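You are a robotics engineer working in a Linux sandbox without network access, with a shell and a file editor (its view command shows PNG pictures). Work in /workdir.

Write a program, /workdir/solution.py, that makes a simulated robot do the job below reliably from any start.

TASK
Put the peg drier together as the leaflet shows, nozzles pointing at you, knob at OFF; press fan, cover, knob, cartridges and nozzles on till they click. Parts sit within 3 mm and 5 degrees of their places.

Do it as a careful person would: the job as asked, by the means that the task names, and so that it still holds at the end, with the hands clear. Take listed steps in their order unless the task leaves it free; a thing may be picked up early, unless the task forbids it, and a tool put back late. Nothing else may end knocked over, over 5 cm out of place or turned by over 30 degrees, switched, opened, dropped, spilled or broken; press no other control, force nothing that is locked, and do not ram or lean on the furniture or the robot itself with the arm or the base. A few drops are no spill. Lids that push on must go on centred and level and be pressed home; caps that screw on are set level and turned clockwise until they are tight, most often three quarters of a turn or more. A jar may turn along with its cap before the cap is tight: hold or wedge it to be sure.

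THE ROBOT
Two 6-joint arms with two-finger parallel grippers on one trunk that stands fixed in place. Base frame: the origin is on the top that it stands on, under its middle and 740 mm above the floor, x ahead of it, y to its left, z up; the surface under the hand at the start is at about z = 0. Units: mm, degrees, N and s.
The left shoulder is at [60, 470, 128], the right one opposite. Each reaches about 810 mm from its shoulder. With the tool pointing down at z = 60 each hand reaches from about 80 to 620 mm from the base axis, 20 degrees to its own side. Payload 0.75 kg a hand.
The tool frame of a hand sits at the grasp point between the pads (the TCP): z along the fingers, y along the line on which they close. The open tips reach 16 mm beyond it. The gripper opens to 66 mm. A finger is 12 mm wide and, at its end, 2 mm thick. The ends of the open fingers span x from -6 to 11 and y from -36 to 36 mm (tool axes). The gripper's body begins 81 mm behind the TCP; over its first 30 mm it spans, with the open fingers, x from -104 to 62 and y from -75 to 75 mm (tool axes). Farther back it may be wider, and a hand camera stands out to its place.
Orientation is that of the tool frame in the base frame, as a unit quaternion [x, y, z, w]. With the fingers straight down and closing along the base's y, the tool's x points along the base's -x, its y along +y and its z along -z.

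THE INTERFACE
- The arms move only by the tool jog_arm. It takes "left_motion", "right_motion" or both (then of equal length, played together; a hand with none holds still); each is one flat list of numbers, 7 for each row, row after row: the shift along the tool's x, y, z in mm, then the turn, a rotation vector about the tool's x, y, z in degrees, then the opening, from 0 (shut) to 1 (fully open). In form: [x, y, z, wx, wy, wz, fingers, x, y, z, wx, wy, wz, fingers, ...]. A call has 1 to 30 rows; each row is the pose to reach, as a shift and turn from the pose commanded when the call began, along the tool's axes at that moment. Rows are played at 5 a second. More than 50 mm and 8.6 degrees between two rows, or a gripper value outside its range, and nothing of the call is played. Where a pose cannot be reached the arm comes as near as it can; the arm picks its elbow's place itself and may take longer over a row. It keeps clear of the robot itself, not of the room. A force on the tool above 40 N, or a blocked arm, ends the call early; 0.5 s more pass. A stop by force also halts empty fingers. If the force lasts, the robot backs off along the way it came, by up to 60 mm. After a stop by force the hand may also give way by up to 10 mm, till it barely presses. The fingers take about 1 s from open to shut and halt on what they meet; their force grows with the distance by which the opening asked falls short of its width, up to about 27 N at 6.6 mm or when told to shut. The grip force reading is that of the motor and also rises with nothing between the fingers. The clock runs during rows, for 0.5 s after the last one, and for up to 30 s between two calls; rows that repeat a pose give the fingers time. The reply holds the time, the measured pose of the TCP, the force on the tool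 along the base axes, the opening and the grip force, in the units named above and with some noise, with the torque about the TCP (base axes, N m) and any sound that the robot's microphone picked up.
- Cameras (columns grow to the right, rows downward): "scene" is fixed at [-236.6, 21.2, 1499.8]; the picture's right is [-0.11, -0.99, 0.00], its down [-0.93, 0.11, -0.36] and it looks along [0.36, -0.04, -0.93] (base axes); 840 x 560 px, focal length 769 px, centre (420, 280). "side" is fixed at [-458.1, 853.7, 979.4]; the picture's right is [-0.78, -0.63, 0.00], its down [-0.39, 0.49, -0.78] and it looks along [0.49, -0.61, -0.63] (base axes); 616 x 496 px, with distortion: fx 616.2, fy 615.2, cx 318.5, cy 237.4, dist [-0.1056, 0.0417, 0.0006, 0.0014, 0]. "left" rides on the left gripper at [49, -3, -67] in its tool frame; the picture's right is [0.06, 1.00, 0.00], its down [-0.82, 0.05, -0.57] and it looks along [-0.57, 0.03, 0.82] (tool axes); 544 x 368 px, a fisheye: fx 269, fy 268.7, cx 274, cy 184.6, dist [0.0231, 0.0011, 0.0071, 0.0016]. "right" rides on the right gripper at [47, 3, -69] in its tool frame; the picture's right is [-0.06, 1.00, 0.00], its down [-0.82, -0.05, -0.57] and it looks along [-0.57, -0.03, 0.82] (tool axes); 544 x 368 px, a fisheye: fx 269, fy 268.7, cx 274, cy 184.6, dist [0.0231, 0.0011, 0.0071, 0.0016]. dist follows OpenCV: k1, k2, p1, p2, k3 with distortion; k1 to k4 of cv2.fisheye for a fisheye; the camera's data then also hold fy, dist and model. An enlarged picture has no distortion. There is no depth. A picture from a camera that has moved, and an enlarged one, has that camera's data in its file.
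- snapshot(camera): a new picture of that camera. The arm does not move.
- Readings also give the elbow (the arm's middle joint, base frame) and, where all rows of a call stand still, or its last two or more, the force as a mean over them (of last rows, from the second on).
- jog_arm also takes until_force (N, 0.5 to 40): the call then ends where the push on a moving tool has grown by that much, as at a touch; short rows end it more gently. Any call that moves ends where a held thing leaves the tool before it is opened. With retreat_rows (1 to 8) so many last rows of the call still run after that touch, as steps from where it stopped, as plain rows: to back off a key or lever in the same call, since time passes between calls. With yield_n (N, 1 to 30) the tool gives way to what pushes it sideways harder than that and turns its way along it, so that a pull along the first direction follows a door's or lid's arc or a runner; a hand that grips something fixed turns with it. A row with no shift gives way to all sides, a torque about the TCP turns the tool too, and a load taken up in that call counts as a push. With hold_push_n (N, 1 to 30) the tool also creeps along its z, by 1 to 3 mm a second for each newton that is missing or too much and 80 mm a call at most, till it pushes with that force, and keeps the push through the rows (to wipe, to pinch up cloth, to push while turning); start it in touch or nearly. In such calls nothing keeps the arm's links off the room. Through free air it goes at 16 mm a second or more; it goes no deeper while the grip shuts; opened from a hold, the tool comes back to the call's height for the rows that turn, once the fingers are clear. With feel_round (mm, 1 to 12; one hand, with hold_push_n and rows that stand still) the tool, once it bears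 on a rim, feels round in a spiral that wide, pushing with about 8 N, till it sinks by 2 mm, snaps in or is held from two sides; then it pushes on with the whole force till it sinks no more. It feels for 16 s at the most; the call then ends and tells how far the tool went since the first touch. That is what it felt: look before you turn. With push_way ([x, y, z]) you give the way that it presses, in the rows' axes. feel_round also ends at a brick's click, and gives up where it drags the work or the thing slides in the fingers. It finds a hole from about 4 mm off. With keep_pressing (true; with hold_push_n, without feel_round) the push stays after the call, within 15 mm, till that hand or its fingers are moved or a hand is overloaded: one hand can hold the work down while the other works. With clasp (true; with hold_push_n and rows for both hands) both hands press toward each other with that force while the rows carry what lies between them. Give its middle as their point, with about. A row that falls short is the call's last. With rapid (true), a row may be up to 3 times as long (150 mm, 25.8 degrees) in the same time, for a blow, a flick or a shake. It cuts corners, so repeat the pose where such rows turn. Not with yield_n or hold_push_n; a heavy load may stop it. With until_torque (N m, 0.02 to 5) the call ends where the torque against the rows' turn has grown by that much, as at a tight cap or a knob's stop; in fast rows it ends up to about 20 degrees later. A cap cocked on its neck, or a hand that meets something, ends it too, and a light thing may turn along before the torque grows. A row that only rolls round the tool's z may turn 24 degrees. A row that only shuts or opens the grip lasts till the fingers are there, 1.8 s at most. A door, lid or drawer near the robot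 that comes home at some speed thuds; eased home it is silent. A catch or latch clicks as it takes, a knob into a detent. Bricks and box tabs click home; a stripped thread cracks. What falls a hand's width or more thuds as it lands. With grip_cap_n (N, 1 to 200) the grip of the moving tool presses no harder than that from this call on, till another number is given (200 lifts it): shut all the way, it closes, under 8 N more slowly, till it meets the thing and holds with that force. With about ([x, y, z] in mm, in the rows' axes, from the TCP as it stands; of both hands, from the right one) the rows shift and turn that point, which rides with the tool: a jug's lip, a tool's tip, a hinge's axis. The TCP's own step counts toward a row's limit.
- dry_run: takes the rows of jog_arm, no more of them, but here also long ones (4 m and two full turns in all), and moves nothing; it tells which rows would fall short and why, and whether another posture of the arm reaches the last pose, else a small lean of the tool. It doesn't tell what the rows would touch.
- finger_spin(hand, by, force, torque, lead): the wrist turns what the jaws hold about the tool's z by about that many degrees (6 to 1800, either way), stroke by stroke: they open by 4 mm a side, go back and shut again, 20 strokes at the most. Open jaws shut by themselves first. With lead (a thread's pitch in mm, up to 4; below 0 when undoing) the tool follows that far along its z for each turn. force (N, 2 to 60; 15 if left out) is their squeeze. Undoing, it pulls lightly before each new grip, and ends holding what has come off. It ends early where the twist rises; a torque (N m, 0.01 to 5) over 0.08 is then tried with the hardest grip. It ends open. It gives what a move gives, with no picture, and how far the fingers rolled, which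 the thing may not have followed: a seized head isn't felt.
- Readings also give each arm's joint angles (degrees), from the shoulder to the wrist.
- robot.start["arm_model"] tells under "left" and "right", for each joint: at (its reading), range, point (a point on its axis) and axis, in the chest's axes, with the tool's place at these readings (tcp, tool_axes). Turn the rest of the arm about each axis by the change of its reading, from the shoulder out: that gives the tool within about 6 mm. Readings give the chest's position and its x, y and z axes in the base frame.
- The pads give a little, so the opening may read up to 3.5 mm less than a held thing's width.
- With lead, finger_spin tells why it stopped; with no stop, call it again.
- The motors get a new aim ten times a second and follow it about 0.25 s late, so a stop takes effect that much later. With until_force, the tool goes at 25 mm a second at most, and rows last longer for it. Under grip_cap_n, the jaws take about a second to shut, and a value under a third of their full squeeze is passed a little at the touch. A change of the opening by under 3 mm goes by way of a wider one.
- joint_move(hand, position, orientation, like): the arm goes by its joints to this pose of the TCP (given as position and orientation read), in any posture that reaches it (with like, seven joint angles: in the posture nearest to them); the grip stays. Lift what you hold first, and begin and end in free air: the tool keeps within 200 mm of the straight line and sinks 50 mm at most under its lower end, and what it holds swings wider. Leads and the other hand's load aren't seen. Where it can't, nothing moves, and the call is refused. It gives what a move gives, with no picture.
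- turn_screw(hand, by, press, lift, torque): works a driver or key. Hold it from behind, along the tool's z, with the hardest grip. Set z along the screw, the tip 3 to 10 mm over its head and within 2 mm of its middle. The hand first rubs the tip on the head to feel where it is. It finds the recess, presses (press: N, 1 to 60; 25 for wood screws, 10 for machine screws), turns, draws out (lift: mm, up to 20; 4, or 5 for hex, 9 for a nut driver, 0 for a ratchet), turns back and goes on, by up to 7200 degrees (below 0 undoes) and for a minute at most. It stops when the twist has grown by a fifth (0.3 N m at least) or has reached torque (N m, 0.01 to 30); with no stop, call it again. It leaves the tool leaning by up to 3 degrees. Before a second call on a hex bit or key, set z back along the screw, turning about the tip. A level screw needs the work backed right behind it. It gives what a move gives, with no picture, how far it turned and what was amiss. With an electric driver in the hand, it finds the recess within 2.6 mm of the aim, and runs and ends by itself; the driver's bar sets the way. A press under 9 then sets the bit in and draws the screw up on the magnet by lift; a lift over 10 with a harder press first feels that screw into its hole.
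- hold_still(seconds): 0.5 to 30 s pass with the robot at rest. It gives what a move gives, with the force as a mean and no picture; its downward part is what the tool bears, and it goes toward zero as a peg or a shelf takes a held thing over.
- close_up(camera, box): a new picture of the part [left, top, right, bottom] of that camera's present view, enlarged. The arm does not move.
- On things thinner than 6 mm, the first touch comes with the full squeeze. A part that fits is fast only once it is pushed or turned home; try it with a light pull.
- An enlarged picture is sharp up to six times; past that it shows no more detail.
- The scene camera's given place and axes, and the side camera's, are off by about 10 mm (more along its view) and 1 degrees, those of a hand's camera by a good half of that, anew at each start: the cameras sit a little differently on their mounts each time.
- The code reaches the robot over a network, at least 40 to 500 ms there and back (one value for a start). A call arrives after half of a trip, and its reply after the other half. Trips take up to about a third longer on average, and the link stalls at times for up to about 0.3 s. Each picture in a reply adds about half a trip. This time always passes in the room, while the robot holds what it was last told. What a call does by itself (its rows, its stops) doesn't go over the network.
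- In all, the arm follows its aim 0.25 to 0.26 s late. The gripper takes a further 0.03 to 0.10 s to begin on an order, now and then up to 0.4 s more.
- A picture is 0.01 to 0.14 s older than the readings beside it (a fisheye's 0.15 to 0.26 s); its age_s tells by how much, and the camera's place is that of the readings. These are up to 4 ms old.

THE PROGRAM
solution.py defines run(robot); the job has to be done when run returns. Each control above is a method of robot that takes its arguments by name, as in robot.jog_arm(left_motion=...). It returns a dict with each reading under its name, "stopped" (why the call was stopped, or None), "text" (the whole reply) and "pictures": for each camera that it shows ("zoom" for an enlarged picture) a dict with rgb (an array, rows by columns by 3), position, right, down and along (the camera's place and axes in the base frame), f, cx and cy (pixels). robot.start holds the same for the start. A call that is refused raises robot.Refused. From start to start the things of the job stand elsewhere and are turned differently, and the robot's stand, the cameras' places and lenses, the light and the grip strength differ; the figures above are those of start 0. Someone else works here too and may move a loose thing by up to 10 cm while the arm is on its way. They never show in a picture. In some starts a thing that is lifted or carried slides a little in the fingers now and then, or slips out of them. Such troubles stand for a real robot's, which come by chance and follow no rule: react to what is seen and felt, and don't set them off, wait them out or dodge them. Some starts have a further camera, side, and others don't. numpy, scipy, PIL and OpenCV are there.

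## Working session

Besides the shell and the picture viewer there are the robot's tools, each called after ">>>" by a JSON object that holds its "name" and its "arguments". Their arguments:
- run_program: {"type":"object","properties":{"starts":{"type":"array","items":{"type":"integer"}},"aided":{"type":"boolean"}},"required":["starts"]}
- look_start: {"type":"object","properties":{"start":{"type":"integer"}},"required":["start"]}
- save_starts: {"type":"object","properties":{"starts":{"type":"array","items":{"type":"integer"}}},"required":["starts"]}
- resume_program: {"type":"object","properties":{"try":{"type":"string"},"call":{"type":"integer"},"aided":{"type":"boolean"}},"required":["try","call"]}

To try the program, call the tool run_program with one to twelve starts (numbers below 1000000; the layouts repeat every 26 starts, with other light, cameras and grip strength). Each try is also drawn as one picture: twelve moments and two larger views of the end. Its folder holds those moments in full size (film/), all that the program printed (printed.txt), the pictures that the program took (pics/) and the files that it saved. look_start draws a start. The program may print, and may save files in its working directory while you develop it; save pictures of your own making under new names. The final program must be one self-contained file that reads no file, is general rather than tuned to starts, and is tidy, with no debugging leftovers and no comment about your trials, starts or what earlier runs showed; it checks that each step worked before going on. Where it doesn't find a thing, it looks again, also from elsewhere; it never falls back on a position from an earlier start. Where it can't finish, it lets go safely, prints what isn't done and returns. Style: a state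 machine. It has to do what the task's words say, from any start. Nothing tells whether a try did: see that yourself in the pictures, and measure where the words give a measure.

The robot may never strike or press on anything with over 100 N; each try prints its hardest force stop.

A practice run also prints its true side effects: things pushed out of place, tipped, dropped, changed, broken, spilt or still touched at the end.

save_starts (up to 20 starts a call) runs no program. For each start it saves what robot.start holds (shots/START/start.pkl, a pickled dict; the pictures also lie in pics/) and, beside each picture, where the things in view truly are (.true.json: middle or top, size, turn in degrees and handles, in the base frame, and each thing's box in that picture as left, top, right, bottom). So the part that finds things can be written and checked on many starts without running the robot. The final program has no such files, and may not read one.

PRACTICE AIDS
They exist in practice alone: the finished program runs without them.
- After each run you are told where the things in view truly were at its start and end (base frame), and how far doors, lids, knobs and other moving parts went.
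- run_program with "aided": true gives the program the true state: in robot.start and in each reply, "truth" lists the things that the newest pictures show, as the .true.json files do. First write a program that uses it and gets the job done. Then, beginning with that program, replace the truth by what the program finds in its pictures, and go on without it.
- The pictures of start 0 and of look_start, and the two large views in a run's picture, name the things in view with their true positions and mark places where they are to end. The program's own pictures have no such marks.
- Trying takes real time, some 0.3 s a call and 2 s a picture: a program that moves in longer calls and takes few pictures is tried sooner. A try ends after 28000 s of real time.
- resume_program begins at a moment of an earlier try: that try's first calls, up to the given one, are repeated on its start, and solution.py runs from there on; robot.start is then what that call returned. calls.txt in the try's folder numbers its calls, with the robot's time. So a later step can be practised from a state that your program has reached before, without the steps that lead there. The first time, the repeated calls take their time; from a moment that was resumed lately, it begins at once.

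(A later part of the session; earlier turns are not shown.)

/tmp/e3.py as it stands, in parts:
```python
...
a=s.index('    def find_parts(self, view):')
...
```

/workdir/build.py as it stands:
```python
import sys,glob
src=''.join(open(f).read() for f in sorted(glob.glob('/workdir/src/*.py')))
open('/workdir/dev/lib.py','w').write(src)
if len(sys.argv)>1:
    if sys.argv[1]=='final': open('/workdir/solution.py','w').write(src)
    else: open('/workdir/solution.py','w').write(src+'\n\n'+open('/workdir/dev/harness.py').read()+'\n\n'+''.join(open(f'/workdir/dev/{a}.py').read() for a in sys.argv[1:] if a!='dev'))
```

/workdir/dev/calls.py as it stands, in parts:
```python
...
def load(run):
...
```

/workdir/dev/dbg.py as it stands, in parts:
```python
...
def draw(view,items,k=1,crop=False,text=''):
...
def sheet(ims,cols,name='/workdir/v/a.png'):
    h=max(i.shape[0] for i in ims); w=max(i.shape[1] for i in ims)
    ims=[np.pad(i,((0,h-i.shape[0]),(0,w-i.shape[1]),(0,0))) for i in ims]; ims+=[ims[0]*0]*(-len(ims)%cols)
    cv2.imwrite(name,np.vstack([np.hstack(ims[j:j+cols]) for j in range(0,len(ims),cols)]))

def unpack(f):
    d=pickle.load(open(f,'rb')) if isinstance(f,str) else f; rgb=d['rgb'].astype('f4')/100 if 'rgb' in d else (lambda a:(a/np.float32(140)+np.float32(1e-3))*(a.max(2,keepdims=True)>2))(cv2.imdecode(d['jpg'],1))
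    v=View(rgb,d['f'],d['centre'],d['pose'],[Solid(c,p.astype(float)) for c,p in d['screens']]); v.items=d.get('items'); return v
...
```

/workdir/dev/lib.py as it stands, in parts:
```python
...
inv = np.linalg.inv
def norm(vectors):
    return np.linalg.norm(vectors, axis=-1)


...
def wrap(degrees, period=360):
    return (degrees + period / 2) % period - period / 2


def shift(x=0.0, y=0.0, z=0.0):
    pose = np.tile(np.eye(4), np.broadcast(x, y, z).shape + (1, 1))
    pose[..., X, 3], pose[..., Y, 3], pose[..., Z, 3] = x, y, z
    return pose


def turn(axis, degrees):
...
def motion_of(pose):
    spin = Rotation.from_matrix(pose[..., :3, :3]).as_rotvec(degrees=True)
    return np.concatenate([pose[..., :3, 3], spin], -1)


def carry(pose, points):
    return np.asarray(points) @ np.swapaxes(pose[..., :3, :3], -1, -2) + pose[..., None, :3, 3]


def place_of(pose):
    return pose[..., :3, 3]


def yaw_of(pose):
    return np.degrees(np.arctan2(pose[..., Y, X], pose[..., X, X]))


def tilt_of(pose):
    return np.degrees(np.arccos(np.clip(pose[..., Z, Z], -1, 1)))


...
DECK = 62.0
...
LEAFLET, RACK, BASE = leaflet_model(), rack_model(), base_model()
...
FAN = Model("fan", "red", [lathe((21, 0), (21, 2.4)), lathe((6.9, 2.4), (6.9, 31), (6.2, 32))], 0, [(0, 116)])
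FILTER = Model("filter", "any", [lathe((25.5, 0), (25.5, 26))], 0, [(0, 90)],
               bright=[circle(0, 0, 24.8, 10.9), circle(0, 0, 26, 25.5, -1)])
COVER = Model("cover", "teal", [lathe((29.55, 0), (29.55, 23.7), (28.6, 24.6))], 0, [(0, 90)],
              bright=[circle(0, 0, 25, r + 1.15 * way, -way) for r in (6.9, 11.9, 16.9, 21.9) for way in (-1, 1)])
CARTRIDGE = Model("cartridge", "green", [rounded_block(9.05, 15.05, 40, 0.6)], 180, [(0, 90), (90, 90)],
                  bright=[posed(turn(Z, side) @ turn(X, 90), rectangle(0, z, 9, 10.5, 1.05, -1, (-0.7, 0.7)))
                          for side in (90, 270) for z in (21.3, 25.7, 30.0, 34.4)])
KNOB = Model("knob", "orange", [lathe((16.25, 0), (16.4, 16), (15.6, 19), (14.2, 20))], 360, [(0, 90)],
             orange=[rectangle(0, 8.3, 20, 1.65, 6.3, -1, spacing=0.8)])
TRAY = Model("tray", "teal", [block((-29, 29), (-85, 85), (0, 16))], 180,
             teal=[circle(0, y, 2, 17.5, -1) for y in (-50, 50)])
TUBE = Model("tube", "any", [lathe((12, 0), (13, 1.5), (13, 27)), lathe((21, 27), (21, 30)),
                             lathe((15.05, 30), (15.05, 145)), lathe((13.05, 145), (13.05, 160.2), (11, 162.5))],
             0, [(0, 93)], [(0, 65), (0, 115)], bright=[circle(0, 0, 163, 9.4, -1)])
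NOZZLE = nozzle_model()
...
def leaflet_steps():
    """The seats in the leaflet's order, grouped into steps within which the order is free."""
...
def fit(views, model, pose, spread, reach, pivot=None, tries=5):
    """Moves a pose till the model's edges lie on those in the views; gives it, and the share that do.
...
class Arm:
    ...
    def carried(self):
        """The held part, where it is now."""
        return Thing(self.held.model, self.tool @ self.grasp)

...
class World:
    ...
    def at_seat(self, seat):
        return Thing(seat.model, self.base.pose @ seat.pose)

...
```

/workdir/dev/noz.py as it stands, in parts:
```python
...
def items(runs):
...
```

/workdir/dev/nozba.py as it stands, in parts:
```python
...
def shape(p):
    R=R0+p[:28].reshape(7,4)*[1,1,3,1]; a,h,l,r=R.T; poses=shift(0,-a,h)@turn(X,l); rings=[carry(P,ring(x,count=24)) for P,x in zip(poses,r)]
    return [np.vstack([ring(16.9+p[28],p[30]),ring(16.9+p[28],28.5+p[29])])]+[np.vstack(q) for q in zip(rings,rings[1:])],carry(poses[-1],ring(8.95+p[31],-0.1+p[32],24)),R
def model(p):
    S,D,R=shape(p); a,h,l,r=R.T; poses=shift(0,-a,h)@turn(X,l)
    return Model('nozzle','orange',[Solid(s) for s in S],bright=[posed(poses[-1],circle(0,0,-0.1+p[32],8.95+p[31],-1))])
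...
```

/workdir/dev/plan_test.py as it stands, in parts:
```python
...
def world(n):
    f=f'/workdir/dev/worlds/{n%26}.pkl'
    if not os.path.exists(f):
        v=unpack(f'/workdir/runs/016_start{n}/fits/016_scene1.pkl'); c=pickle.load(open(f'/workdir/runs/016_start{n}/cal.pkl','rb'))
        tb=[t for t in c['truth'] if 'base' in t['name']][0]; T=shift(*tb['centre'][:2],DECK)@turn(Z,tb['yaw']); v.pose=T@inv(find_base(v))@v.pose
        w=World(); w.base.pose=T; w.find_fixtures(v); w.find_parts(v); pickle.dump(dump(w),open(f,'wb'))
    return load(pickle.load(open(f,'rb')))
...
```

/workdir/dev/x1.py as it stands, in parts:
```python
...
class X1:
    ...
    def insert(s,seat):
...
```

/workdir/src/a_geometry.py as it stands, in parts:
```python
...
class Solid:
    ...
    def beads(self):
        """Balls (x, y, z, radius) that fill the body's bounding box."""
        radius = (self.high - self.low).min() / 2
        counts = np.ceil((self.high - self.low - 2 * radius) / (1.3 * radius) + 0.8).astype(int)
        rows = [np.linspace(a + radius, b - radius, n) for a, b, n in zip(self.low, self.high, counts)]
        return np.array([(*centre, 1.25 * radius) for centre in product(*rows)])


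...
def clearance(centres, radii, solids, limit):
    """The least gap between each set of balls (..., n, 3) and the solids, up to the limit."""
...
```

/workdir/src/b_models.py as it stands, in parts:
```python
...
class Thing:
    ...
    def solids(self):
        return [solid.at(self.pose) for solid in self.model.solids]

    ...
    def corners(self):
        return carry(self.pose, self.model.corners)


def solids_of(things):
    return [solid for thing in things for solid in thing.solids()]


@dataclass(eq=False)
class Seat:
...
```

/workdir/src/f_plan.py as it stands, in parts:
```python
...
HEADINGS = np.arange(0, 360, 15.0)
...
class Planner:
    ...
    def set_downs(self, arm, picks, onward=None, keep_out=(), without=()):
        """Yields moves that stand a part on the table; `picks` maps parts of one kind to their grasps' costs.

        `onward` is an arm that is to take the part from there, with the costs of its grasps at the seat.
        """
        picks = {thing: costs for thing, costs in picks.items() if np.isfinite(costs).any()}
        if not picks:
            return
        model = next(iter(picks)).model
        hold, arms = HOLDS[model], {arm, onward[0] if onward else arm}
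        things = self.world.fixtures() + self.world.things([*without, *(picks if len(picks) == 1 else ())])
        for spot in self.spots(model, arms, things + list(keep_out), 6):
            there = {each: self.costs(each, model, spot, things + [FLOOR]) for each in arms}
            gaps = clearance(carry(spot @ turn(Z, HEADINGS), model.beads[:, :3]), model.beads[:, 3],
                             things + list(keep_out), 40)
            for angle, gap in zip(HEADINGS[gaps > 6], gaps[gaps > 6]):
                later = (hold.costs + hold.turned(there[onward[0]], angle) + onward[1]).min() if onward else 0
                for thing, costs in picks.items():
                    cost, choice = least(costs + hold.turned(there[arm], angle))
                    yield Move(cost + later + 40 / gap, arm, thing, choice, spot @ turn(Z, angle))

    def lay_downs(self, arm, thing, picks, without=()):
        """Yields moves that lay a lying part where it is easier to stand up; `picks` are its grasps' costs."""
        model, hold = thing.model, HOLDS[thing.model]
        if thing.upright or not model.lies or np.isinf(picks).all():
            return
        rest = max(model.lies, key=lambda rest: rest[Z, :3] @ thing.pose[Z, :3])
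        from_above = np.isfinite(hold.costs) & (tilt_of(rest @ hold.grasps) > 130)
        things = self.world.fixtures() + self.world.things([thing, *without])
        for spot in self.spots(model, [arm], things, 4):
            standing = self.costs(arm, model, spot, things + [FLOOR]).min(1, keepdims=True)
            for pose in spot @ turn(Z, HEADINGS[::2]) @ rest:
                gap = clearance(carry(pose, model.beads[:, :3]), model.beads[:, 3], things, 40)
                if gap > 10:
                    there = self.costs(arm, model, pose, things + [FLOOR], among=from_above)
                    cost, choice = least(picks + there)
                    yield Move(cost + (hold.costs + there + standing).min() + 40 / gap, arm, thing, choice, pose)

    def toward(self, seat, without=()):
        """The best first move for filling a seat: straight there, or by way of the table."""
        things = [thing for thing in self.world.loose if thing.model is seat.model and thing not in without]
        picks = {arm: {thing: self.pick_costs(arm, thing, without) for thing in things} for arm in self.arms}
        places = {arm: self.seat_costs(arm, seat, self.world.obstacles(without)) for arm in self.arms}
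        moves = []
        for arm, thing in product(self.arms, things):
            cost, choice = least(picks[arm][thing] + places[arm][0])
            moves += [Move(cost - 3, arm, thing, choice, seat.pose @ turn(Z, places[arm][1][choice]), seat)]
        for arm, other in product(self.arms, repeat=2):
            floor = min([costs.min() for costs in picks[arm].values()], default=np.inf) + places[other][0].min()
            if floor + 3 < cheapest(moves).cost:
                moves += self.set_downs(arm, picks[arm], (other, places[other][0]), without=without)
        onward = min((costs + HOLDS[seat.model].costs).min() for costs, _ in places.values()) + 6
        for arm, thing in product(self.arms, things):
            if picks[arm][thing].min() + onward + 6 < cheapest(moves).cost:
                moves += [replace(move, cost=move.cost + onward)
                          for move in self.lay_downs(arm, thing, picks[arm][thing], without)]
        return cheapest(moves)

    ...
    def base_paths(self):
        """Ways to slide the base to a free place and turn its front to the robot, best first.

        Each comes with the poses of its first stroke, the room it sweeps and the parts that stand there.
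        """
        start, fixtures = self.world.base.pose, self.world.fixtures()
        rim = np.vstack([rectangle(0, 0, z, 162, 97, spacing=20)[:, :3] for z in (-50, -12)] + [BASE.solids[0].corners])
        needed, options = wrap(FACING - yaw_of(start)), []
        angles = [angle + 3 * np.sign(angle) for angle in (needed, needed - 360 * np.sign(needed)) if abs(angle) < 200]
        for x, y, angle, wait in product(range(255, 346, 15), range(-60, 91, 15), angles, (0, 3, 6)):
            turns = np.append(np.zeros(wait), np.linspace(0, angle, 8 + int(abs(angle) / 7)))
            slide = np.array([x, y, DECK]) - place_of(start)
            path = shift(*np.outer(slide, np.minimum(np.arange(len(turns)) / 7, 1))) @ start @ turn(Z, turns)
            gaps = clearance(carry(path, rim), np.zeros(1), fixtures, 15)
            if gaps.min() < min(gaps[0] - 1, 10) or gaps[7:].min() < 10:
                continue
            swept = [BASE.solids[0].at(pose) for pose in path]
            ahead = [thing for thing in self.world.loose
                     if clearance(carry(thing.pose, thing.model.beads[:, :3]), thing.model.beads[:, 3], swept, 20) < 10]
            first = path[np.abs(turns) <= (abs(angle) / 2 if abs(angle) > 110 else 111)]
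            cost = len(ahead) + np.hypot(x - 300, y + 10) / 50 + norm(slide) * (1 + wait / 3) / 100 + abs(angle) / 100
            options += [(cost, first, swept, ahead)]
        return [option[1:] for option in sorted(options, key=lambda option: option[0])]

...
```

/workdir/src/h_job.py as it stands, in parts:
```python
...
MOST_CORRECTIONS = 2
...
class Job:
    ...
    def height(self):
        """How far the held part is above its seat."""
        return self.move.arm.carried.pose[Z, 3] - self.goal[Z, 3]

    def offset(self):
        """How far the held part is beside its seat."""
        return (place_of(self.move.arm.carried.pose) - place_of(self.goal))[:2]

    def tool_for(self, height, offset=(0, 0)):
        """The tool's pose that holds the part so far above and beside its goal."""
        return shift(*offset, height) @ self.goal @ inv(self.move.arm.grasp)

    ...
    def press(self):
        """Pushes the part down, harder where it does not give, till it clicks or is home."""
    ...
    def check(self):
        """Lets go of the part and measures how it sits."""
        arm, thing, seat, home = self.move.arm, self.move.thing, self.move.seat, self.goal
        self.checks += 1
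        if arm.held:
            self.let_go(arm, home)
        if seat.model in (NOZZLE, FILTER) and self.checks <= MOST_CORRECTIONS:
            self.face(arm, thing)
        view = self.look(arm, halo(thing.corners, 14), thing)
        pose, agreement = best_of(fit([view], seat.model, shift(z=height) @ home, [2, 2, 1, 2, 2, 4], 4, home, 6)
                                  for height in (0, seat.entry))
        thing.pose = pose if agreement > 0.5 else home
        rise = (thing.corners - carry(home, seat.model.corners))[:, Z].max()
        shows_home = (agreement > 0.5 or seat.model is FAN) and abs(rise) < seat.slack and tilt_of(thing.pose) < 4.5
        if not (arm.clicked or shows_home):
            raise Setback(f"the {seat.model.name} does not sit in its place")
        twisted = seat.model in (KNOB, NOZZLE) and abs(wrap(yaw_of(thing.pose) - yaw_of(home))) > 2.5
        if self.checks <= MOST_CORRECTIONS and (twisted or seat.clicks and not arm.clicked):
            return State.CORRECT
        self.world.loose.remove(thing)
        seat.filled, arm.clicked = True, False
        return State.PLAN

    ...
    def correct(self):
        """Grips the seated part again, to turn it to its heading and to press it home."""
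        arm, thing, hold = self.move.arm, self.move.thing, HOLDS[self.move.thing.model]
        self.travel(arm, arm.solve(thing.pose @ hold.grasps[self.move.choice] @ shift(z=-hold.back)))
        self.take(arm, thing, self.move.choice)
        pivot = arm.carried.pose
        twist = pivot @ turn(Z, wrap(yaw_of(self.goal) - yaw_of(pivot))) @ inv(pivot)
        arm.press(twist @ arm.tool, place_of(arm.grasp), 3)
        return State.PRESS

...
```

```bash
cd /workdir; export OMP_NUM_THREADS=1; cat > dev/endstat.py <<'E'
"""aided runs: true pose of each part relative to the true base at its last check (from calls.pkl truth)"""
import sys,glob; sys.path.insert(0,'/workdir/dev')
from calls import *
NAMES={'peg drier base':BASE,'air filter':FILTER,'drip tray':TRAY,'riser tube':TUBE,'fan wheel':FAN,'filter cover':COVER,'timer knob':KNOB,'scent cartridge':CARTRIDGE,'air nozzle':NOZZLE}
seats=[s for st in leaflet_steps() for s in st]; out={}
for d in sorted(sum((glob.glob(f'/workdir/runs/{r}_start*') for r in sys.argv[1:]),[])):
    rows=load(d.split('/')[-1]); B=None; last={}
    for r in rows:
        T=r['reply'].get('truth') or []
        for t in T:
            if NAMES.get(t['name']) is BASE: B=shift(*t['centre'][:2],DECK)@turn(Z,t['yaw'])
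        if B is None or r['state']!='check' or r['name']!='close_up': continue
        for t in T:
            m=NAMES.get(t['name'])
            for i,s in enumerate(seats):
                if s.model is m and norm(place_of(B@s.pose)-place_of(r['goal']))<12:
                    e=carry(inv(B@s.pose),[t['centre']])[0]-m.middle
                    if norm(e)<15: last[i]=(d.split('/')[-1],r['n'],e,wrap(t['yaw']-yaw_of(B)),t['tilt'])
    for i,v in last.items(): out.setdefault(seats[i].model.name,[]).append(v)
for k,v in out.items():
    e=np.array([x[2] for x in v]); t=np.array([x[4] for x in v]); med=np.median(e,0)
    print(k,len(v),'median',med,'dist top',np.sort(norm(e-med))[-5:],'tilts',np.bincount(t.astype(int)))
    for x in v:
        if norm(x[2]-med)>2.2 or x[4]>=3: print('    ',*x)
E
python dev/endstat.py 022 023
```

```text
fan 21 median [0.21 0.01 0.  ] dist top [0.79 0.93 0.95 0.95 1.21] tilts [21]
filter 21 median [0. 0. 0.] dist top [1.13 1.14 1.27 1.41 1.73] tilts [14  7]
cover 21 median [0.21 0.01 0.7 ] dist top [0.64 0.72 0.79 0.95 1.21] tilts [21]
cartridge 42 median [ 0.1 -0.5  0. ] dist top [1.41 1.43 1.43 1.43 1.43] tilts [26 12  3  1]
     023_start77 259 [ 0.18 -0.51  1.  ] 0.0 3
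knob 20 median [0.04 0.   1.  ] dist top [0.87 0.98 1.04 1.04 1.32] tilts [20]
tray 40 median [-0.05  0.24  0.  ] dist top [1.48 1.53 1.61 2.   2.12] tilts [40]
tube 79 median [0.11 0.   0.75] dist top [1.49 1.54 1.64 2.22 2.29] tilts [79]
     022_start9 754 [-1.    2.    0.75] 90.0 0
     023_start55 772 [-1.12 -1.85  0.75] -14.0 0
nozzle 57 median [0.   0.43 0.37] dist top [1.64 1.68 2.43 2.47 2.58] tilts [16 34  6  0  1]
     022_start4 1402 [-1.4   2.59  0.37] -2.0 2
     023_start54 1035 [2.17 0.87 1.37] 2.0 4
     023_start55 984 [-1.6  -1.46  0.37] -1.0 0
```

```bash
cd /workdir; export OMP_NUM_THREADS=1; python - <<'E'
import cv2,numpy as np,glob
fs=['runs/023_start66/fits/0785_check_nozzle.jpg','runs/023_start66/fits/0799_check_nozzle.jpg','runs/023_start66/fits/0812_check_nozzle.jpg']
ims=[cv2.imread(f) for f in fs]
ims=[cv2.resize(i,(int(i.shape[1]*420/i.shape[0]),420)) for i in ims]
cv2.imwrite('v/a.png',np.hstack(ims))
E
cat src/c_vision.py
```

```text
# ---------------------------------------------------------------- fitting shapes to pictures

HUES = {"orange": (0.86, 0.51), "red": (1.0, 0.04), "green": (-0.7, 0.71), "teal": (-0.99, -0.1),
        "wood": (0.61, 0.79)}


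def camera_pose(picture):
    axes = np.stack([picture["right"], picture["down"], picture["along"]], 1)
    pose = shift(*picture["position"])
    pose[:3, :3] = Rotation.from_matrix(axes).as_matrix()
    return pose


def white_of(picture):
    """The colour of the bright grey surfaces, which fill most of any wide picture."""
    pixels = picture["rgb"][::4, ::4].reshape(-1, 3).astype(np.float32)
    grey = pixels.mean(1)
    return np.median(pixels[(grey >= np.percentile(grey, 60)) & (grey <= np.percentile(grey, 90))], 0)


def sample(image, pixels):
    """The image's values at an array of pixels."""
    if not pixels.size:
        return np.zeros(pixels.shape[:2])
    x, y = pixels.astype(np.float32).transpose(2, 0, 1)
    return cv2.remap(image, x, y, cv2.INTER_LINEAR, borderMode=cv2.BORDER_CONSTANT)


class View:
    """An undistorted picture, the pose of its camera, and the bodies that may block its sight."""

    def __init__(self, rgb, f, centre, pose, screens=()):
        self.rgb, self.f, self.centre, self.pose, self.screens = rgb, f, centre, pose, list(screens)
        self.size, self.channels = np.array(rgb.shape[1::-1]), {}
        self.known = cv2.erode(np.uint8(rgb[..., 0] > 0), np.ones((7, 7)), borderValue=0)

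    @classmethod
    def of(cls, picture, pose, white):
        rgb = picture["rgb"].astype(np.float32) / white
        rgb = (cv2.GaussianBlur(rgb, (0, 0), 0.8) + 1e-3) * picture.get("known", 1)
        return cls(rgb, picture["f"], np.array([picture["cx"], picture["cy"]]) - 0.5, pose)

    def part(self, pixels, border, shrink=1.0):
        """The part of the view that holds the pixels, made smaller by a factor."""
        low, high = np.floor(pixels.min(0) - border), np.ceil(pixels.max(0) + border)
        rgb = cv2.warpAffine(self.rgb, np.column_stack([np.eye(2), -low]), (high - low).astype(int),
                             flags=cv2.INTER_NEAREST)
        rgb = cv2.resize(rgb, None, fx=shrink, fy=shrink, interpolation=cv2.INTER_AREA)
        return View(rgb, self.f * shrink, (self.centre - low + 0.5) * shrink - 0.5, self.pose, self.screens)

    @property
    def eye(self):
        return place_of(self.pose)

    def depths(self, points):
        return np.maximum((points - self.eye) @ self.pose[:3, Z], 1.0)

    def pixels(self, points):
        return (points - self.eye) @ self.pose[:3, :2] * (self.f / self.depths(points))[..., None] + self.centre

    def shows(self, points):
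        return sample(self.known, self.pixels(points)[None])[0] > 0

    def scale_at(self, point):
        """The size of a pixel there."""
        return self.depths(point) / self.f

    def point_at(self, pixel, height):
        """Where the line of sight through a pixel reaches the given height."""
        ray = self.pose[:3, :3] @ np.append((pixel - self.centre) / self.f, 1)
        return self.eye + ray * (height - self.eye[Z]) / min(ray[Z], -1e-3)

    def channel(self, name):
        """How strongly each pixel shows one of the hues, or else its brightness."""
        if name not in self.channels:
            red, green, blue = cv2.split(self.rgb)
            grey = (red + green + blue) / 3
            if name in HUES:
                u, v = HUES[name]
                along, across = (red - green) * u + (green - blue) * v, (red - green) * v - (green - blue) * u
                self.channels[name] = np.clip((along - 2 * np.abs(across)) / (grey + 0.1), 0, 0.7)
            else:
                self.channels[name] = np.log(grey + 0.15)
        return self.channels[name]

    def silhouette(self, solids, border=0):
        """The pixels that the solids cover, and those within a border."""
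        cover = np.zeros(self.size[::-1], np.uint8)
        for solid in solids:
            if self.depths(solid.corners).min() > 1:
                hull = cv2.convexHull(np.int32(self.pixels(solid.corners).clip(-1e5, 1e5) * 16))
                cv2.fillConvexPoly(cover, hull, 1, shift=4)
        return cv2.dilate(cover, np.ones((2 * int(border) + 1,) * 2)) > 0

    def hidden(self, points, solids, margin):
        """Which of the points lie behind any of the solids."""
        near = points + unit(self.eye - points) * (1 + 2 * max(margin, 0))
        low, high = np.minimum(points.min(0), self.eye) - margin, np.maximum(points.max(0), self.eye) + margin
        hidden = np.zeros(len(points), bool)
        for solid in solids:
            if (solid.high > low).all() and (solid.low < high).all():
                size = norm(solid.high - solid.low) / 2 + 2 * abs(margin)
                close = norm(np.cross((solid.high + solid.low) / 2 - self.eye, unit(near - self.eye))) < size
                hidden[close] |= solid.hides(self.eye, near[close], margin)
        return hidden


def outline(view, model, pose):
    """Evenly spaced points on a thing's outline, and the outline's normals there."""
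    cover = np.zeros(view.size[::-1], np.uint8)
    spacing = norm(np.ptp(view.pixels(carry(pose, model.corners)).clip(0, view.size), axis=0)) / 70 + 0.5
    points, tangents = [], []
    for solid in model.solids:
        corners = carry(pose, solid.corners)
        pixels = view.pixels(corners).clip(-1e4, 1e4)
        order = cv2.convexHull(pixels.astype(np.float32), returnPoints=False)[:, 0]
        cv2.fillConvexPoly(cover, (pixels[order] * 16).astype(np.int32), 1, shift=4)
        order = np.append(order, order[0])
        corners = corners[order]
        sides = np.diff(corners, axis=0)
        ends = np.append(0, norm(np.diff(pixels[order], axis=0)).cumsum())
        stations = np.arange(0.5, ends[-1], max(spacing, ends[-1] / 400))
        index = np.searchsorted(ends, stations) - 1
        points += [corners[index] + sides[index] * ((stations - ends[index]) / np.diff(ends)[index])[:, None]]
        tangents += [sides[index]]
    points = np.vstack(points)
    normals = unit(np.cross(np.vstack(tangents), points - view.eye))
    outside = view.pixels(points) + 2 * unit(normals @ view.pose[:3, :2])
    free = sample(cover, outside[None])[0] == 0
    return points[free], normals[free]


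def edges_of(view, model, pose, screened=True):
    """Yields the edges that should show, for each channel, as points and normals from strong to weak."""
    sets = [(model.shade, *outline(view, model, pose))] if model.shade else []
    for channel, marks in model.marks.items():
        points, across, facing, sight = np.hsplit(posed(pose, marks), [3, 6, 9])
        back = unit(view.eye - points)
        lean = (back * across).sum(1)
        seen = ((back * facing).sum(1) > 0.25) & (lean >= sight[:, 0]) & (lean <= sight[:, 1])
        sets += [(channel, points[seen], unit(np.cross(np.cross(facing, across), back))[seen])]
    for channel, points, normals in sets:
        seen = view.shows(points) if screened and len(points) else np.ones(len(points), bool)
        if screened and seen.any():
            seen[seen] = ~view.hidden(points[seen], view.screens, 1.5)
        if seen.any():
            yield channel, points[seen], normals[seen]


def match_edges(view, model, pose, reach):
    """For each edge point: place, normal, offset to the edge in the picture, its strength and mm per pixel."""
    matches = [np.zeros((0, 9))]
    for channel, points, normals in edges_of(view, model, pose):
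        ways = normals @ view.pose[:3, :2]
        scales = view.scale_at(points) * norm(ways)
        span = int(np.clip(reach / np.median(scales), 3, 60))
        steps = np.arange(-span - 2, span + 3)
        pixels = view.pixels(points)[:, None] + unit(ways)[:, None] * steps[:, None]
        profile = sample(view.channel(channel), pixels.clip(0, view.size - 1))
        drop = profile[:, :-2] - profile[:, 2:]
        if channel == "any":
            drop = np.abs(drop)
        before, peak, after = drop[:, :-2], drop[:, 1:-1], drop[:, 2:]
        steps = steps[2:-2]
        merit = np.sqrt(peak.clip(0)) * np.exp(-0.5 * (steps / (0.7 * span)) ** 2) * (peak >= before) * (peak >= after)
        best = np.arange(len(points)), merit.argmax(1)
        bend = np.minimum(before[best] - 2 * peak[best] + after[best], -1e-6)
        offsets = (steps[best[1]] + (0.5 * (before[best] - after[best]) / bend).clip(-0.5, 0.5)) * scales
        strength = (peak[best] / (0.08 if channel in HUES else 0.05) - 0.25).clip(0, 1) * (merit[best] > 0)
        matches += [np.column_stack([points, normals, offsets, strength, scales])]
    return np.vstack(matches)


def converge(views, model, pivot, local, spread, reach, motion):
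    """Matches edges and corrects the pose in turn, within an ever shorter reach."""
    prior, pose, agreement = np.diag(1 / spread ** 2), pivot @ pose_of(motion) @ local, 0.0
    for width in [*np.geomspace(reach, 1.0, 2 + int(np.log2(reach) * 1.5)), 1.0]:
        matches = np.vstack([match_edges(view, model, pose, width) for view in views])
        if len(matches) < 12:
            return pose, 0.0
        points, normals, (offsets, strength, scales) = matches[:, :3], matches[:, 3:6], matches[:, 6:].T
        normals = normals @ pivot[:3, :3]
        slopes = np.hstack([normals, np.radians(np.cross(carry(inv(pivot), points) - motion[:3], normals))])
        noise = np.hypot(0.15, 0.4 * scales)
        trust = strength / noise ** 2 * min(1.0, 40 * len(views) / len(matches))
        step = np.zeros(6)
        for slack in (1.0, 0.5, 0.3, 0.2):
            weights = trust / (1 + ((slopes @ step - offsets) / np.maximum(slack * width, 1.5 * noise)) ** 2) ** 2
            step = np.linalg.solve(slopes.T * weights @ slopes + prior, slopes.T @ (weights * offsets) - prior @ motion)
        motion = motion + step
        pose = pivot @ pose_of(motion) @ local
        agreement = np.mean(strength * (np.abs(slopes @ step - offsets) < np.hypot(0.5, scales)))
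    return pose, agreement


def best_of(fits):
    return max(fits, key=itemgetter(1))


def fit(views, model, pose, spread, reach, pivot=None, tries=5):
    """Moves a pose till the model's edges lie on those in the views; gives it, and the share that do.

    `spread` tells how far the pose may be off along and about the axes of `pivot`, which is upright and in
    the thing's middle if left out. Edges are first sought within `reach`, from up to `tries` first guesses.
    """
    if pivot is None:
        pivot = shift(*carry(pose, [model.middle])[0])
    spread, best = np.asarray(spread, float), (pose, 0.0)
    scatter = np.minimum(spread, [reach] * 3 + [np.degrees(reach / model.radius)] * 3)
    guesses = np.vstack([np.zeros(6), np.random.default_rng(0).normal(size=(tries - 1, 6)) * scatter * 0.7])
    for guess in guesses:
        best = best_of([best, converge(views, model, pivot, inv(pivot) @ pose, spread, reach, guess)])
        if best[1] > 0.93:
            break
    return best


def doubled(ways):
    """Directions in a picture with their angles doubled, so that opposite ones become the same."""
    x, y = ways[..., X], ways[..., Y]
    return np.stack([x * x - y * y, 2 * x * y], -1) / (np.hypot(x, y)[..., None] + 1e-6)


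def search(view, model, poses, radius, blanks=()):
    """Slides each pose over the table, up to `radius`, to where it fits best; gives them best first.

    Edges that lie on any of the solids in `blanks` do not count.
    """
    middles = carry(poses, [model.middle])[:, 0]
    scale = view.scale_at(middles[0])
    shrink = min(1.0, scale / np.clip(model.radius / 40, 0.8, 2.5))
    span = int(radius / scale * shrink) + 1
    corners = view.pixels(carry(poses, model.corners[::1 + len(model.corners) // 60])).reshape(-1, 2)
    small = view.part(corners.clip(-view.size / 2, 1.5 * view.size), (span + 4) / shrink, shrink)
    counted, fields, ranked = small.known & ~small.silhouette(blanks, 2), {}, []
    for pose, middle in zip(poses, middles):
        scores, count = np.zeros((2 * span + 1,) * 2), 0
        for channel, points, normals in edges_of(small, model, pose, screened=False):
            if channel not in fields:
                slope = np.dstack(np.gradient(cv2.GaussianBlur(small.channel(channel), (0, 0), 0.8))[::-1])
                fall = -slope * (counted / (norm(slope) + 0.025))[..., None]
                fields[channel] = np.float32(doubled(fall) if channel == "any" else fall)
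            stencil = np.zeros((*(small.size[::-1] - 2 * span), 2), np.float32)
            ways = unit(normals @ view.pose[:3, :2])
            x, y = (small.pixels(points).round() - span).clip(0, small.size - 2 * span - 1).astype(int).T
            np.add.at(stencil, (y, x), doubled(ways) if channel == "any" else ways)
            scores, count = scores + cv2.matchTemplate(fields[channel], stencil, cv2.TM_CCORR), count + len(points)
        _, best, _, slide = cv2.minMaxLoc(scores)
        moved = small.point_at(small.pixels(middle) + slide - span, middle[Z])
        ranked += [(best / (count + 20), shift(*(moved - middle)) @ pose)]
    return [pose for _, pose in sorted(ranked, key=lambda entry: -entry[0])]
```

View /workdir/v/a.png

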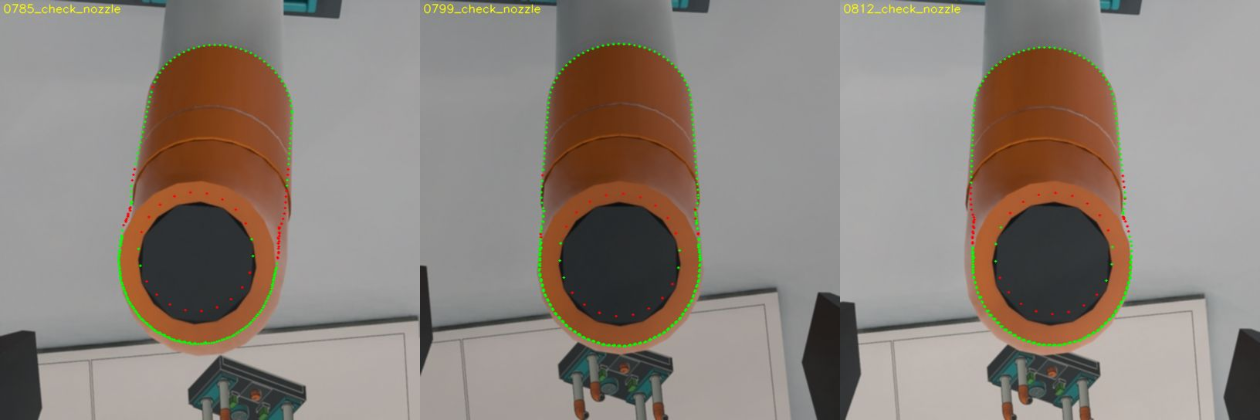

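```bash
cd /workdir; export OMP_NUM_THREADS=1; python build.py dev >/dev/null; cat dev/dbg.py | head -60; cat > dev/noz3.py <<'E'
"""refit saved nozzle checks with variants"""
import sys,glob,re; sys.path.insert(0,'/workdir/dev')
from calls import *
import dbg, lib
cases=[]
for d in sorted(glob.glob('/workdir/runs/02[23]_start*')):
    rows={r['n']:r for r in load(d.split('/')[-1])}
    L=open(d+'/log.txt').read().split('\n'); n=None; k=0
    for l in L:
        if l.startswith('PLAN'): k=0
        if l.startswith('CHECK'): k+=1; n=None
        m=re.match(r'\s+fit (\d+)_check_nozzle',l)
        if m: n=m[1]
        if 'truth-goal' in l and n and k<3:
            cases.append((d,n,rows[int(n)]['goal'],float(l.split('yaw')[1].split()[0]),float(l.split('tilt')[1]))); n=None
disc=NOZZLE.marks['bright'].copy()
res={}
for d,n,home,y,t in cases:
    view,items=dbg.unpack(f'{d}/fits/{n}_check_nozzle.pkl')
    for w in (1,2,3,5):
        NOZZLE.marks['bright']=np.vstack([disc]*w)
        pose,a=fit([view],NOZZLE,home,[2,2,1,2,2,4],4,home,6)
        res.setdefault(w,[]).append((wrap(yaw_of(pose)-yaw_of(home))-y,a,tilt_of(pose)-t))
for w,v in res.items():
    v=np.array(v); print(w,'rms',np.sqrt((v[:,0]**2).mean()).round(2),'worst',np.sort(np.abs(v[:,0]))[-5:],'agree low',np.sort(v[:,1])[:4],'tilt err',v[:,2].mean().round(2),v[:,2].std().round(2),np.abs(v[:,2]).max().round(1))
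E
python dev/noz3.py
```

```text
from lib import *
import pickle
np.set_printoptions(linewidth=200,suppress=True,precision=2)
def draw(view,items,k=1,crop=False,text=''):
    im=(view.rgb*150).clip(0,255).astype('u1')[...,::-1].copy(); allp=[]
    if k!=1: im=cv2.resize(im,None,fx=k,fy=k,interpolation=cv2.INTER_CUBIC)
    for model,pose in items:
        m=match_edges(view,model,pose,1.0)
        for r in m:
            p=(view.pixels(r[:3])+.5)*k-.5; good=abs(r[6])<np.hypot(.5,r[8]) and r[7]>.3; allp.append(p)
            cv2.circle(im,(int(p[0]*16),int(p[1]*16)),16,(0,255,0) if good else (0,0,255),-1,cv2.LINE_AA,4)
    if crop and allp:
        a=np.array(allp); c=(a.min(0)+a.max(0))/2; h=(a.max(0)-a.min(0)).max()*.6+5
        im=cv2.warpAffine(im,np.array([[1,0,h-c[0]],[0,1,h-c[1]]])*crop/(2*h),(crop,crop),flags=cv2.INTER_LINEAR)
    if text: cv2.putText(im,text,(4,16),0,.5,(0,255,255),1,cv2.LINE_AA)
    return im
def sheet(ims,cols,name='/workdir/v/a.png'):
    h=max(i.shape[0] for i in ims); w=max(i.shape[1] for i in ims)
    ims=[np.pad(i,((0,h-i.shape[0]),(0,w-i.shape[1]),(0,0))) for i in ims]; ims+=[ims[0]*0]*(-len(ims)%cols)
    cv2.imwrite(name,np.vstack([np.hstack(ims[j:j+cols]) for j in range(0,len(ims),cols)]))

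def unpack(f):
    d=pickle.load(open(f,'rb')) if isinstance(f,str) else f; rgb=d['rgb'].astype('f4')/100 if 'rgb' in d else (lambda a:(a/np.float32(140)+np.float32(1e-3))*(a.max(2,keepdims=True)>2))(cv2.imdecode(d['jpg'],1))
    v=View(rgb,d['f'],d['centre'],d['pose'],[Solid(c,p.astype(float)) for c,p in d['screens']]); v.items=d.get('items'); return v
def image(v): return (v.rgb*150).clip(0,255).astype('u1')[...,::-1].copy()
def runfile(n,name):
    import glob; return sorted(glob.glob(f'/workdir/runs/*_start{n}/fits/*_{name}.pkl'))Traceback (most recent call last):
  File "/workdir/dev/noz3.py", line 19, in <module>
    view,items=dbg.unpack(f'{d}/fits/{n}_check_nozzle.pkl')
    ^^^^^^^^^^
TypeError: cannot unpack non-iterable View object
```

```bash
cd /workdir; export OMP_NUM_THREADS=1; sed -i 's/view,items=dbg.unpack/view=dbg.unpack/' dev/noz3.py; python dev/noz3.py
```

```text
1 rms 1.15 worst [1.79 2.02 2.87 3.79 4.7 ] agree low [0.81 0.82 0.82 0.85] tilt err 0.19 0.59 1.7
2 rms 1.18 worst [1.94 2.05 2.7  4.33 4.47] agree low [0.78 0.79 0.83 0.84] tilt err 0.2 0.57 1.7
3 rms 1.22 worst [2.   2.06 2.64 4.42 4.95] agree low [0.74 0.82 0.85 0.87] tilt err 0.22 0.58 1.7
5 rms 1.34 worst [1.89 1.95 2.62 5.8  5.89] agree low [0.79 0.82 0.85 0.87] tilt err 0.24 0.7 3.8
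```

```bash
cd /workdir; export OMP_NUM_THREADS=1; cat >> dev/noz3.py <<'E'
NOZZLE.marks['bright']=disc
e=np.array(res[1])[:,0]; ims=[]
for i in np.argsort(-np.abs(e))[:4]:
    d,n,home,y,t=cases[i]; view=dbg.unpack(f'{d}/fits/{n}_check_nozzle.pkl')
    way=carry(inv(home),[view.eye])[0]
    print(d[-11:],n,'eye in part frame',way.round(0),'truth',y,t)
    for w,sp,reach,tries in ((1,[2,2,1,2,2,4],4,6),(3,[2,2,1,2,2,4],6,20),(3,[3,3,3,2,2,4],6,20)):
        NOZZLE.marks['bright']=np.vstack([disc]*w)
        pose,a=fit([view],NOZZLE,home,sp,reach,home,tries); print('   ',w,round(a,2),motion_of(inv(home)@pose))
    ims.append(dbg.draw(view,[(NOZZLE,pose)],crop=320))
dbg.sheet(ims,4)
E
sed -i 's/for w in (1,2,3,5)/for w in (1,)/' dev/noz3.py; python dev/noz3.py
```

```text
1 rms 1.15 worst [1.79 2.02 2.87 3.79 4.7 ] agree low [0.81 0.82 0.82 0.85] tilt err 0.19 0.59 1.7
023_start66 0812 eye in part frame [  10. -113.  161.] truth -0.3 0.0
    1 0.82 [-0.41  1.15 -1.61  0.07 -0.41  4.4 ]
    3 0.83 [-0.59  1.1  -2.63 -0.98 -0.27  4.42]
    3 0.84 [-0.54  0.98 -3.16 -1.49 -0.31  4.31]
023_start66 0785 eye in part frame [  -2. -118.  172.] truth -0.3 2.0
    1 0.81 [-0.57  0.5  -2.2  -1.07  3.41 -4.06]
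    3 0.72 [-1.14 -1.68 -2.91 -3.52  4.08 -5.38]
    3 0.8 [-0.95 -0.46 -3.55 -3.05  3.9  -4.8 ]
/022_start4 1514 eye in part frame [-24. -80. 178.] truth 2.0 0.0
    1 0.82 [ 0.14  1.64  2.03 -0.8   0.69 -0.87]
    3 0.85 [ 0.14  1.74  1.81 -0.77  0.66 -0.6 ]
    3 0.85 [ 0.09  1.65  2.07 -0.73  0.68 -0.74]
023_start58 1851 eye in part frame [  -1. -133.  166.] truth 0.7 2.0
    1 0.91 [ 0.13  0.1  -0.59 -1.2  -2.31  2.69]
    3 0.94 [-0.12 -1.16  1.4  -0.67 -0.77 -0.76]
    3 0.95 [-0.14 -1.24  1.51 -0.65 -0.69 -0.94]
```

```bash
cd /workdir; export OMP_NUM_THREADS=1; cat src/a_geometry.py | sed -n 1,154p; python - <<'E'
import sys; sys.path.insert(0,'/workdir/dev'); from ed import sub
sub('src/h_job.py','''        rise = (thing.corners - carry(home, seat.model.corners))[:, Z].max()
        shows_home = (agreement > 0.5 or seat.model is FAN) and abs(rise) < seat.slack and tilt_of(thing.pose) < 4.5
''','''        tilt = tilt_of(thing.pose)
        rise = thing.pose[Z, 3] - home[Z, 3] + 25 * np.radians(tilt)
        shows_home = (agreement > 0.5 or seat.model is FAN) and rise < seat.slack and tilt < 4.5
''')
sub('src/h_job.py','''        twisted = seat.model in (KNOB, NOZZLE) and abs(wrap(yaw_of(thing.pose) - yaw_of(home))) > 2.5
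        if self.checks <= MOST_CORRECTIONS and (twisted or seat.clicks and not arm.clicked):
''','''        twist = abs(wrap(yaw_of(thing.pose) - yaw_of(home))) * (seat.model in (KNOB, NOZZLE))
        crooked = max(twist, (tilt - 1.5) * (seat.model is NOZZLE)) > 2.5 + 20 * max(0.9 - agreement, 0)
        if self.checks <= MOST_CORRECTIONS and (crooked or seat.clicks and not arm.clicked):
''')
sub('src/h_job.py','''        pivot = arm.carried.pose
        twist = pivot @ turn(Z, wrap(yaw_of(self.goal) - yaw_of(pivot))) @ inv(pivot)
        arm.press(twist @ arm.tool, place_of(arm.grasp), 3)
''','''        arm.press(self.tool_for(self.height(), self.offset()), place_of(arm.grasp), 5)
''')
sub('src/h_job.py','to turn it to its heading and to press it home','to set it straight and to press it home')
sub('src/f_plan.py','''        things = [thing for thing in self.world.loose if thing.model is seat.model and thing not in without]
''','''        loose, room = [thing for thing in self.world.loose if thing not in without], self.world.at_seat(seat).solids()
        squatters = {thing for thing in loose if thing.gap(room) < -3}
        things = [thing for thing in loose if thing.model is seat.model and squatters <= {thing}]
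''')
sub('src/f_plan.py','''            ahead = [thing for thing in self.world.loose
                     if clearance(carry(thing.pose, thing.model.beads[:, :3]), thing.model.beads[:, 3], swept, 20) < 10]
''','''            ahead = [thing for thing in self.world.loose if thing.gap(swept) < 10]
''')
sub('src/b_models.py','''        return carry(self.pose, self.model.corners)


def solids_of''','''        return carry(self.pose, self.model.corners)

    def gap(self, solids):
        """The room between the thing and the solids, up to 40 mm; `pose` may hold several poses."""
        return clearance(carry(self.pose, self.model.beads[:, :3]), self.model.beads[:, 3], solids, 40)


def solids_of''')
sub('src/f_plan.py','''            gaps = clearance(carry(spot @ turn(Z, HEADINGS), model.beads[:, :3]), model.beads[:, 3],
                             things + list(keep_out), 40)
''','''            gaps = Thing(model, spot @ turn(Z, HEADINGS)).gap(things + list(keep_out))
''')
sub('src/f_plan.py','''gap = clearance(carry(pose, model.beads[:, :3]), model.beads[:, 3], things, 40)''','''gap = Thing(model, pose).gap(things)''')
E
python build.py dev
```

```text
"""Assembles the peg shoe drier with two soft arms, guided by the cameras.

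The arms are first calibrated against the drier's base. Each part is then found by fitting its shape
to the edges in pictures, picked up, measured again in the hand, lined up with its seat, pressed home
and checked. Units are mm, degrees and N; a pose is a 4 x 4 matrix in the robot's base frame.
"""
import re
from contextlib import suppress
from dataclasses import dataclass, replace
from enum import Enum, auto
from itertools import product
from operator import itemgetter

import cv2
import numpy as np
from scipy.optimize import least_squares, linear_sum_assignment
from scipy.sparse.csgraph import dijkstra
from scipy.spatial import ConvexHull
from scipy.spatial.transform import Rotation


# ---------------------------------------------------------------- poses and convex bodies

X, Y, Z = 0, 1, 2
inv = np.linalg.inv


def norm(vectors):
    return np.linalg.norm(vectors, axis=-1)


def unit(vectors):
    return vectors / (norm(vectors)[..., None] + 1e-12)


def wrap(degrees, period=360):
    return (degrees + period / 2) % period - period / 2


def shift(x=0.0, y=0.0, z=0.0):
    pose = np.tile(np.eye(4), np.broadcast(x, y, z).shape + (1, 1))
    pose[..., X, 3], pose[..., Y, 3], pose[..., Z, 3] = x, y, z
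    return pose


def turn(axis, degrees):
    angle = np.radians(degrees)
    pose = np.tile(np.eye(4), np.shape(angle) + (1, 1))
    i, j = (axis + 1) % 3, (axis + 2) % 3
    pose[..., i, i] = pose[..., j, j] = np.cos(angle)
    pose[..., j, i], pose[..., i, j] = np.sin(angle), -np.sin(angle)
    return pose


def pose_of(motion):
    """The pose for a shift and a rotation vector, given as six numbers."""
    motion = np.asarray(motion, float)
    pose = shift(*motion.T[:3])
    pose[..., :3, :3] = Rotation.from_rotvec(motion[..., 3:], degrees=True).as_matrix()
    return pose


def motion_of(pose):
    spin = Rotation.from_matrix(pose[..., :3, :3]).as_rotvec(degrees=True)
    return np.concatenate([pose[..., :3, 3], spin], -1)


def carry(pose, points):
    return np.asarray(points) @ np.swapaxes(pose[..., :3, :3], -1, -2) + pose[..., None, :3, 3]


def place_of(pose):
    return pose[..., :3, 3]


def yaw_of(pose):
    return np.degrees(np.arctan2(pose[..., Y, X], pose[..., X, X]))


def tilt_of(pose):
    return np.degrees(np.arccos(np.clip(pose[..., Z, Z], -1, 1)))


def level(pose, height):
    """The pose set upright at the given height."""
    return shift(pose[X, 3], pose[Y, 3], height) @ turn(Z, yaw_of(pose))


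class Solid:
    """A convex body, kept as its corners and its bounding planes."""

    def __init__(self, corners, planes=None):
        self.corners = np.asarray(corners, float)
        if planes is None:
            planes = np.unique(ConvexHull(self.corners).equations.round(4), axis=0)
        self.planes = planes
        self.low, self.high = self.corners.min(0), self.corners.max(0)

    def at(self, pose):
        return Solid(carry(pose, self.corners), self.planes @ inv(pose))

    def grown(self, margin):
        middle = self.corners.mean(0)
        return Solid(self.corners + margin * np.sign(self.corners - middle), self.planes - [0, 0, 0, margin])

    def heights(self, points):
        """How far the points lie outside each of the planes."""
        return points @ self.planes[:, :3].T + self.planes[:, 3]

    def hides(self, eye, points, margin):
        """Which points lie behind this body, grown by the margin, as seen from the eye."""
        start, end = self.heights(eye) - margin, self.heights(points) - margin
        crossing = start / (start - end + 1e-12)
        enter = np.where(start > 0, np.where(end < 0, crossing, np.inf), 0).max(1)
        leave = np.where((start <= 0) & (end > 0), crossing, 1).min(1)
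        return enter < leave

    def beads(self):
        """Balls (x, y, z, radius) that fill the body's bounding box."""
        radius = (self.high - self.low).min() / 2
        counts = np.ceil((self.high - self.low - 2 * radius) / (1.3 * radius) + 0.8).astype(int)
        rows = [np.linspace(a + radius, b - radius, n) for a, b, n in zip(self.low, self.high, counts)]
        return np.array([(*centre, 1.25 * radius) for centre in product(*rows)])


def block(xs, ys, zs):
    return Solid(list(product(xs, ys, zs)))


def ring(radius, height=0.0, count=36):
    angle = (np.arange(count) + 0.3) * 2 * np.pi / count
    return np.stack([radius * np.cos(angle), radius * np.sin(angle), np.full(count, float(height))], 1)


def lathe(*profile):
    """The round body through the given (radius, height) pairs."""
    return Solid(np.vstack([ring(radius, height) for radius, height in profile]))


def clearance(centres, radii, solids, limit):
    """The least gap between each set of balls (..., n, 3) and the solids, up to the limit."""
    points = centres.reshape(-1, 3)
    radii = np.broadcast_to(radii, centres.shape[:-1]).ravel()
    gaps = np.full(len(points), float(limit))
    reach = limit + radii.max()
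    low, high = points.min(0) - reach, points.max(0) + reach
    for solid in solids:
        if (solid.high > low).all() and (solid.low < high).all():
            beyond = np.maximum(solid.low - points, points - solid.high)
            beyond = np.maximum(np.maximum(beyond[:, X], beyond[:, Y]), beyond[:, Z])
            near = np.flatnonzero(beyond - radii < gaps)
            distance = np.maximum(solid.heights(points[near]).max(1), beyond[near])
            gaps[near] = np.minimum(gaps[near], distance - radii[near])
    return gaps.reshape(centres.shape[:-1]).min(-1)
```

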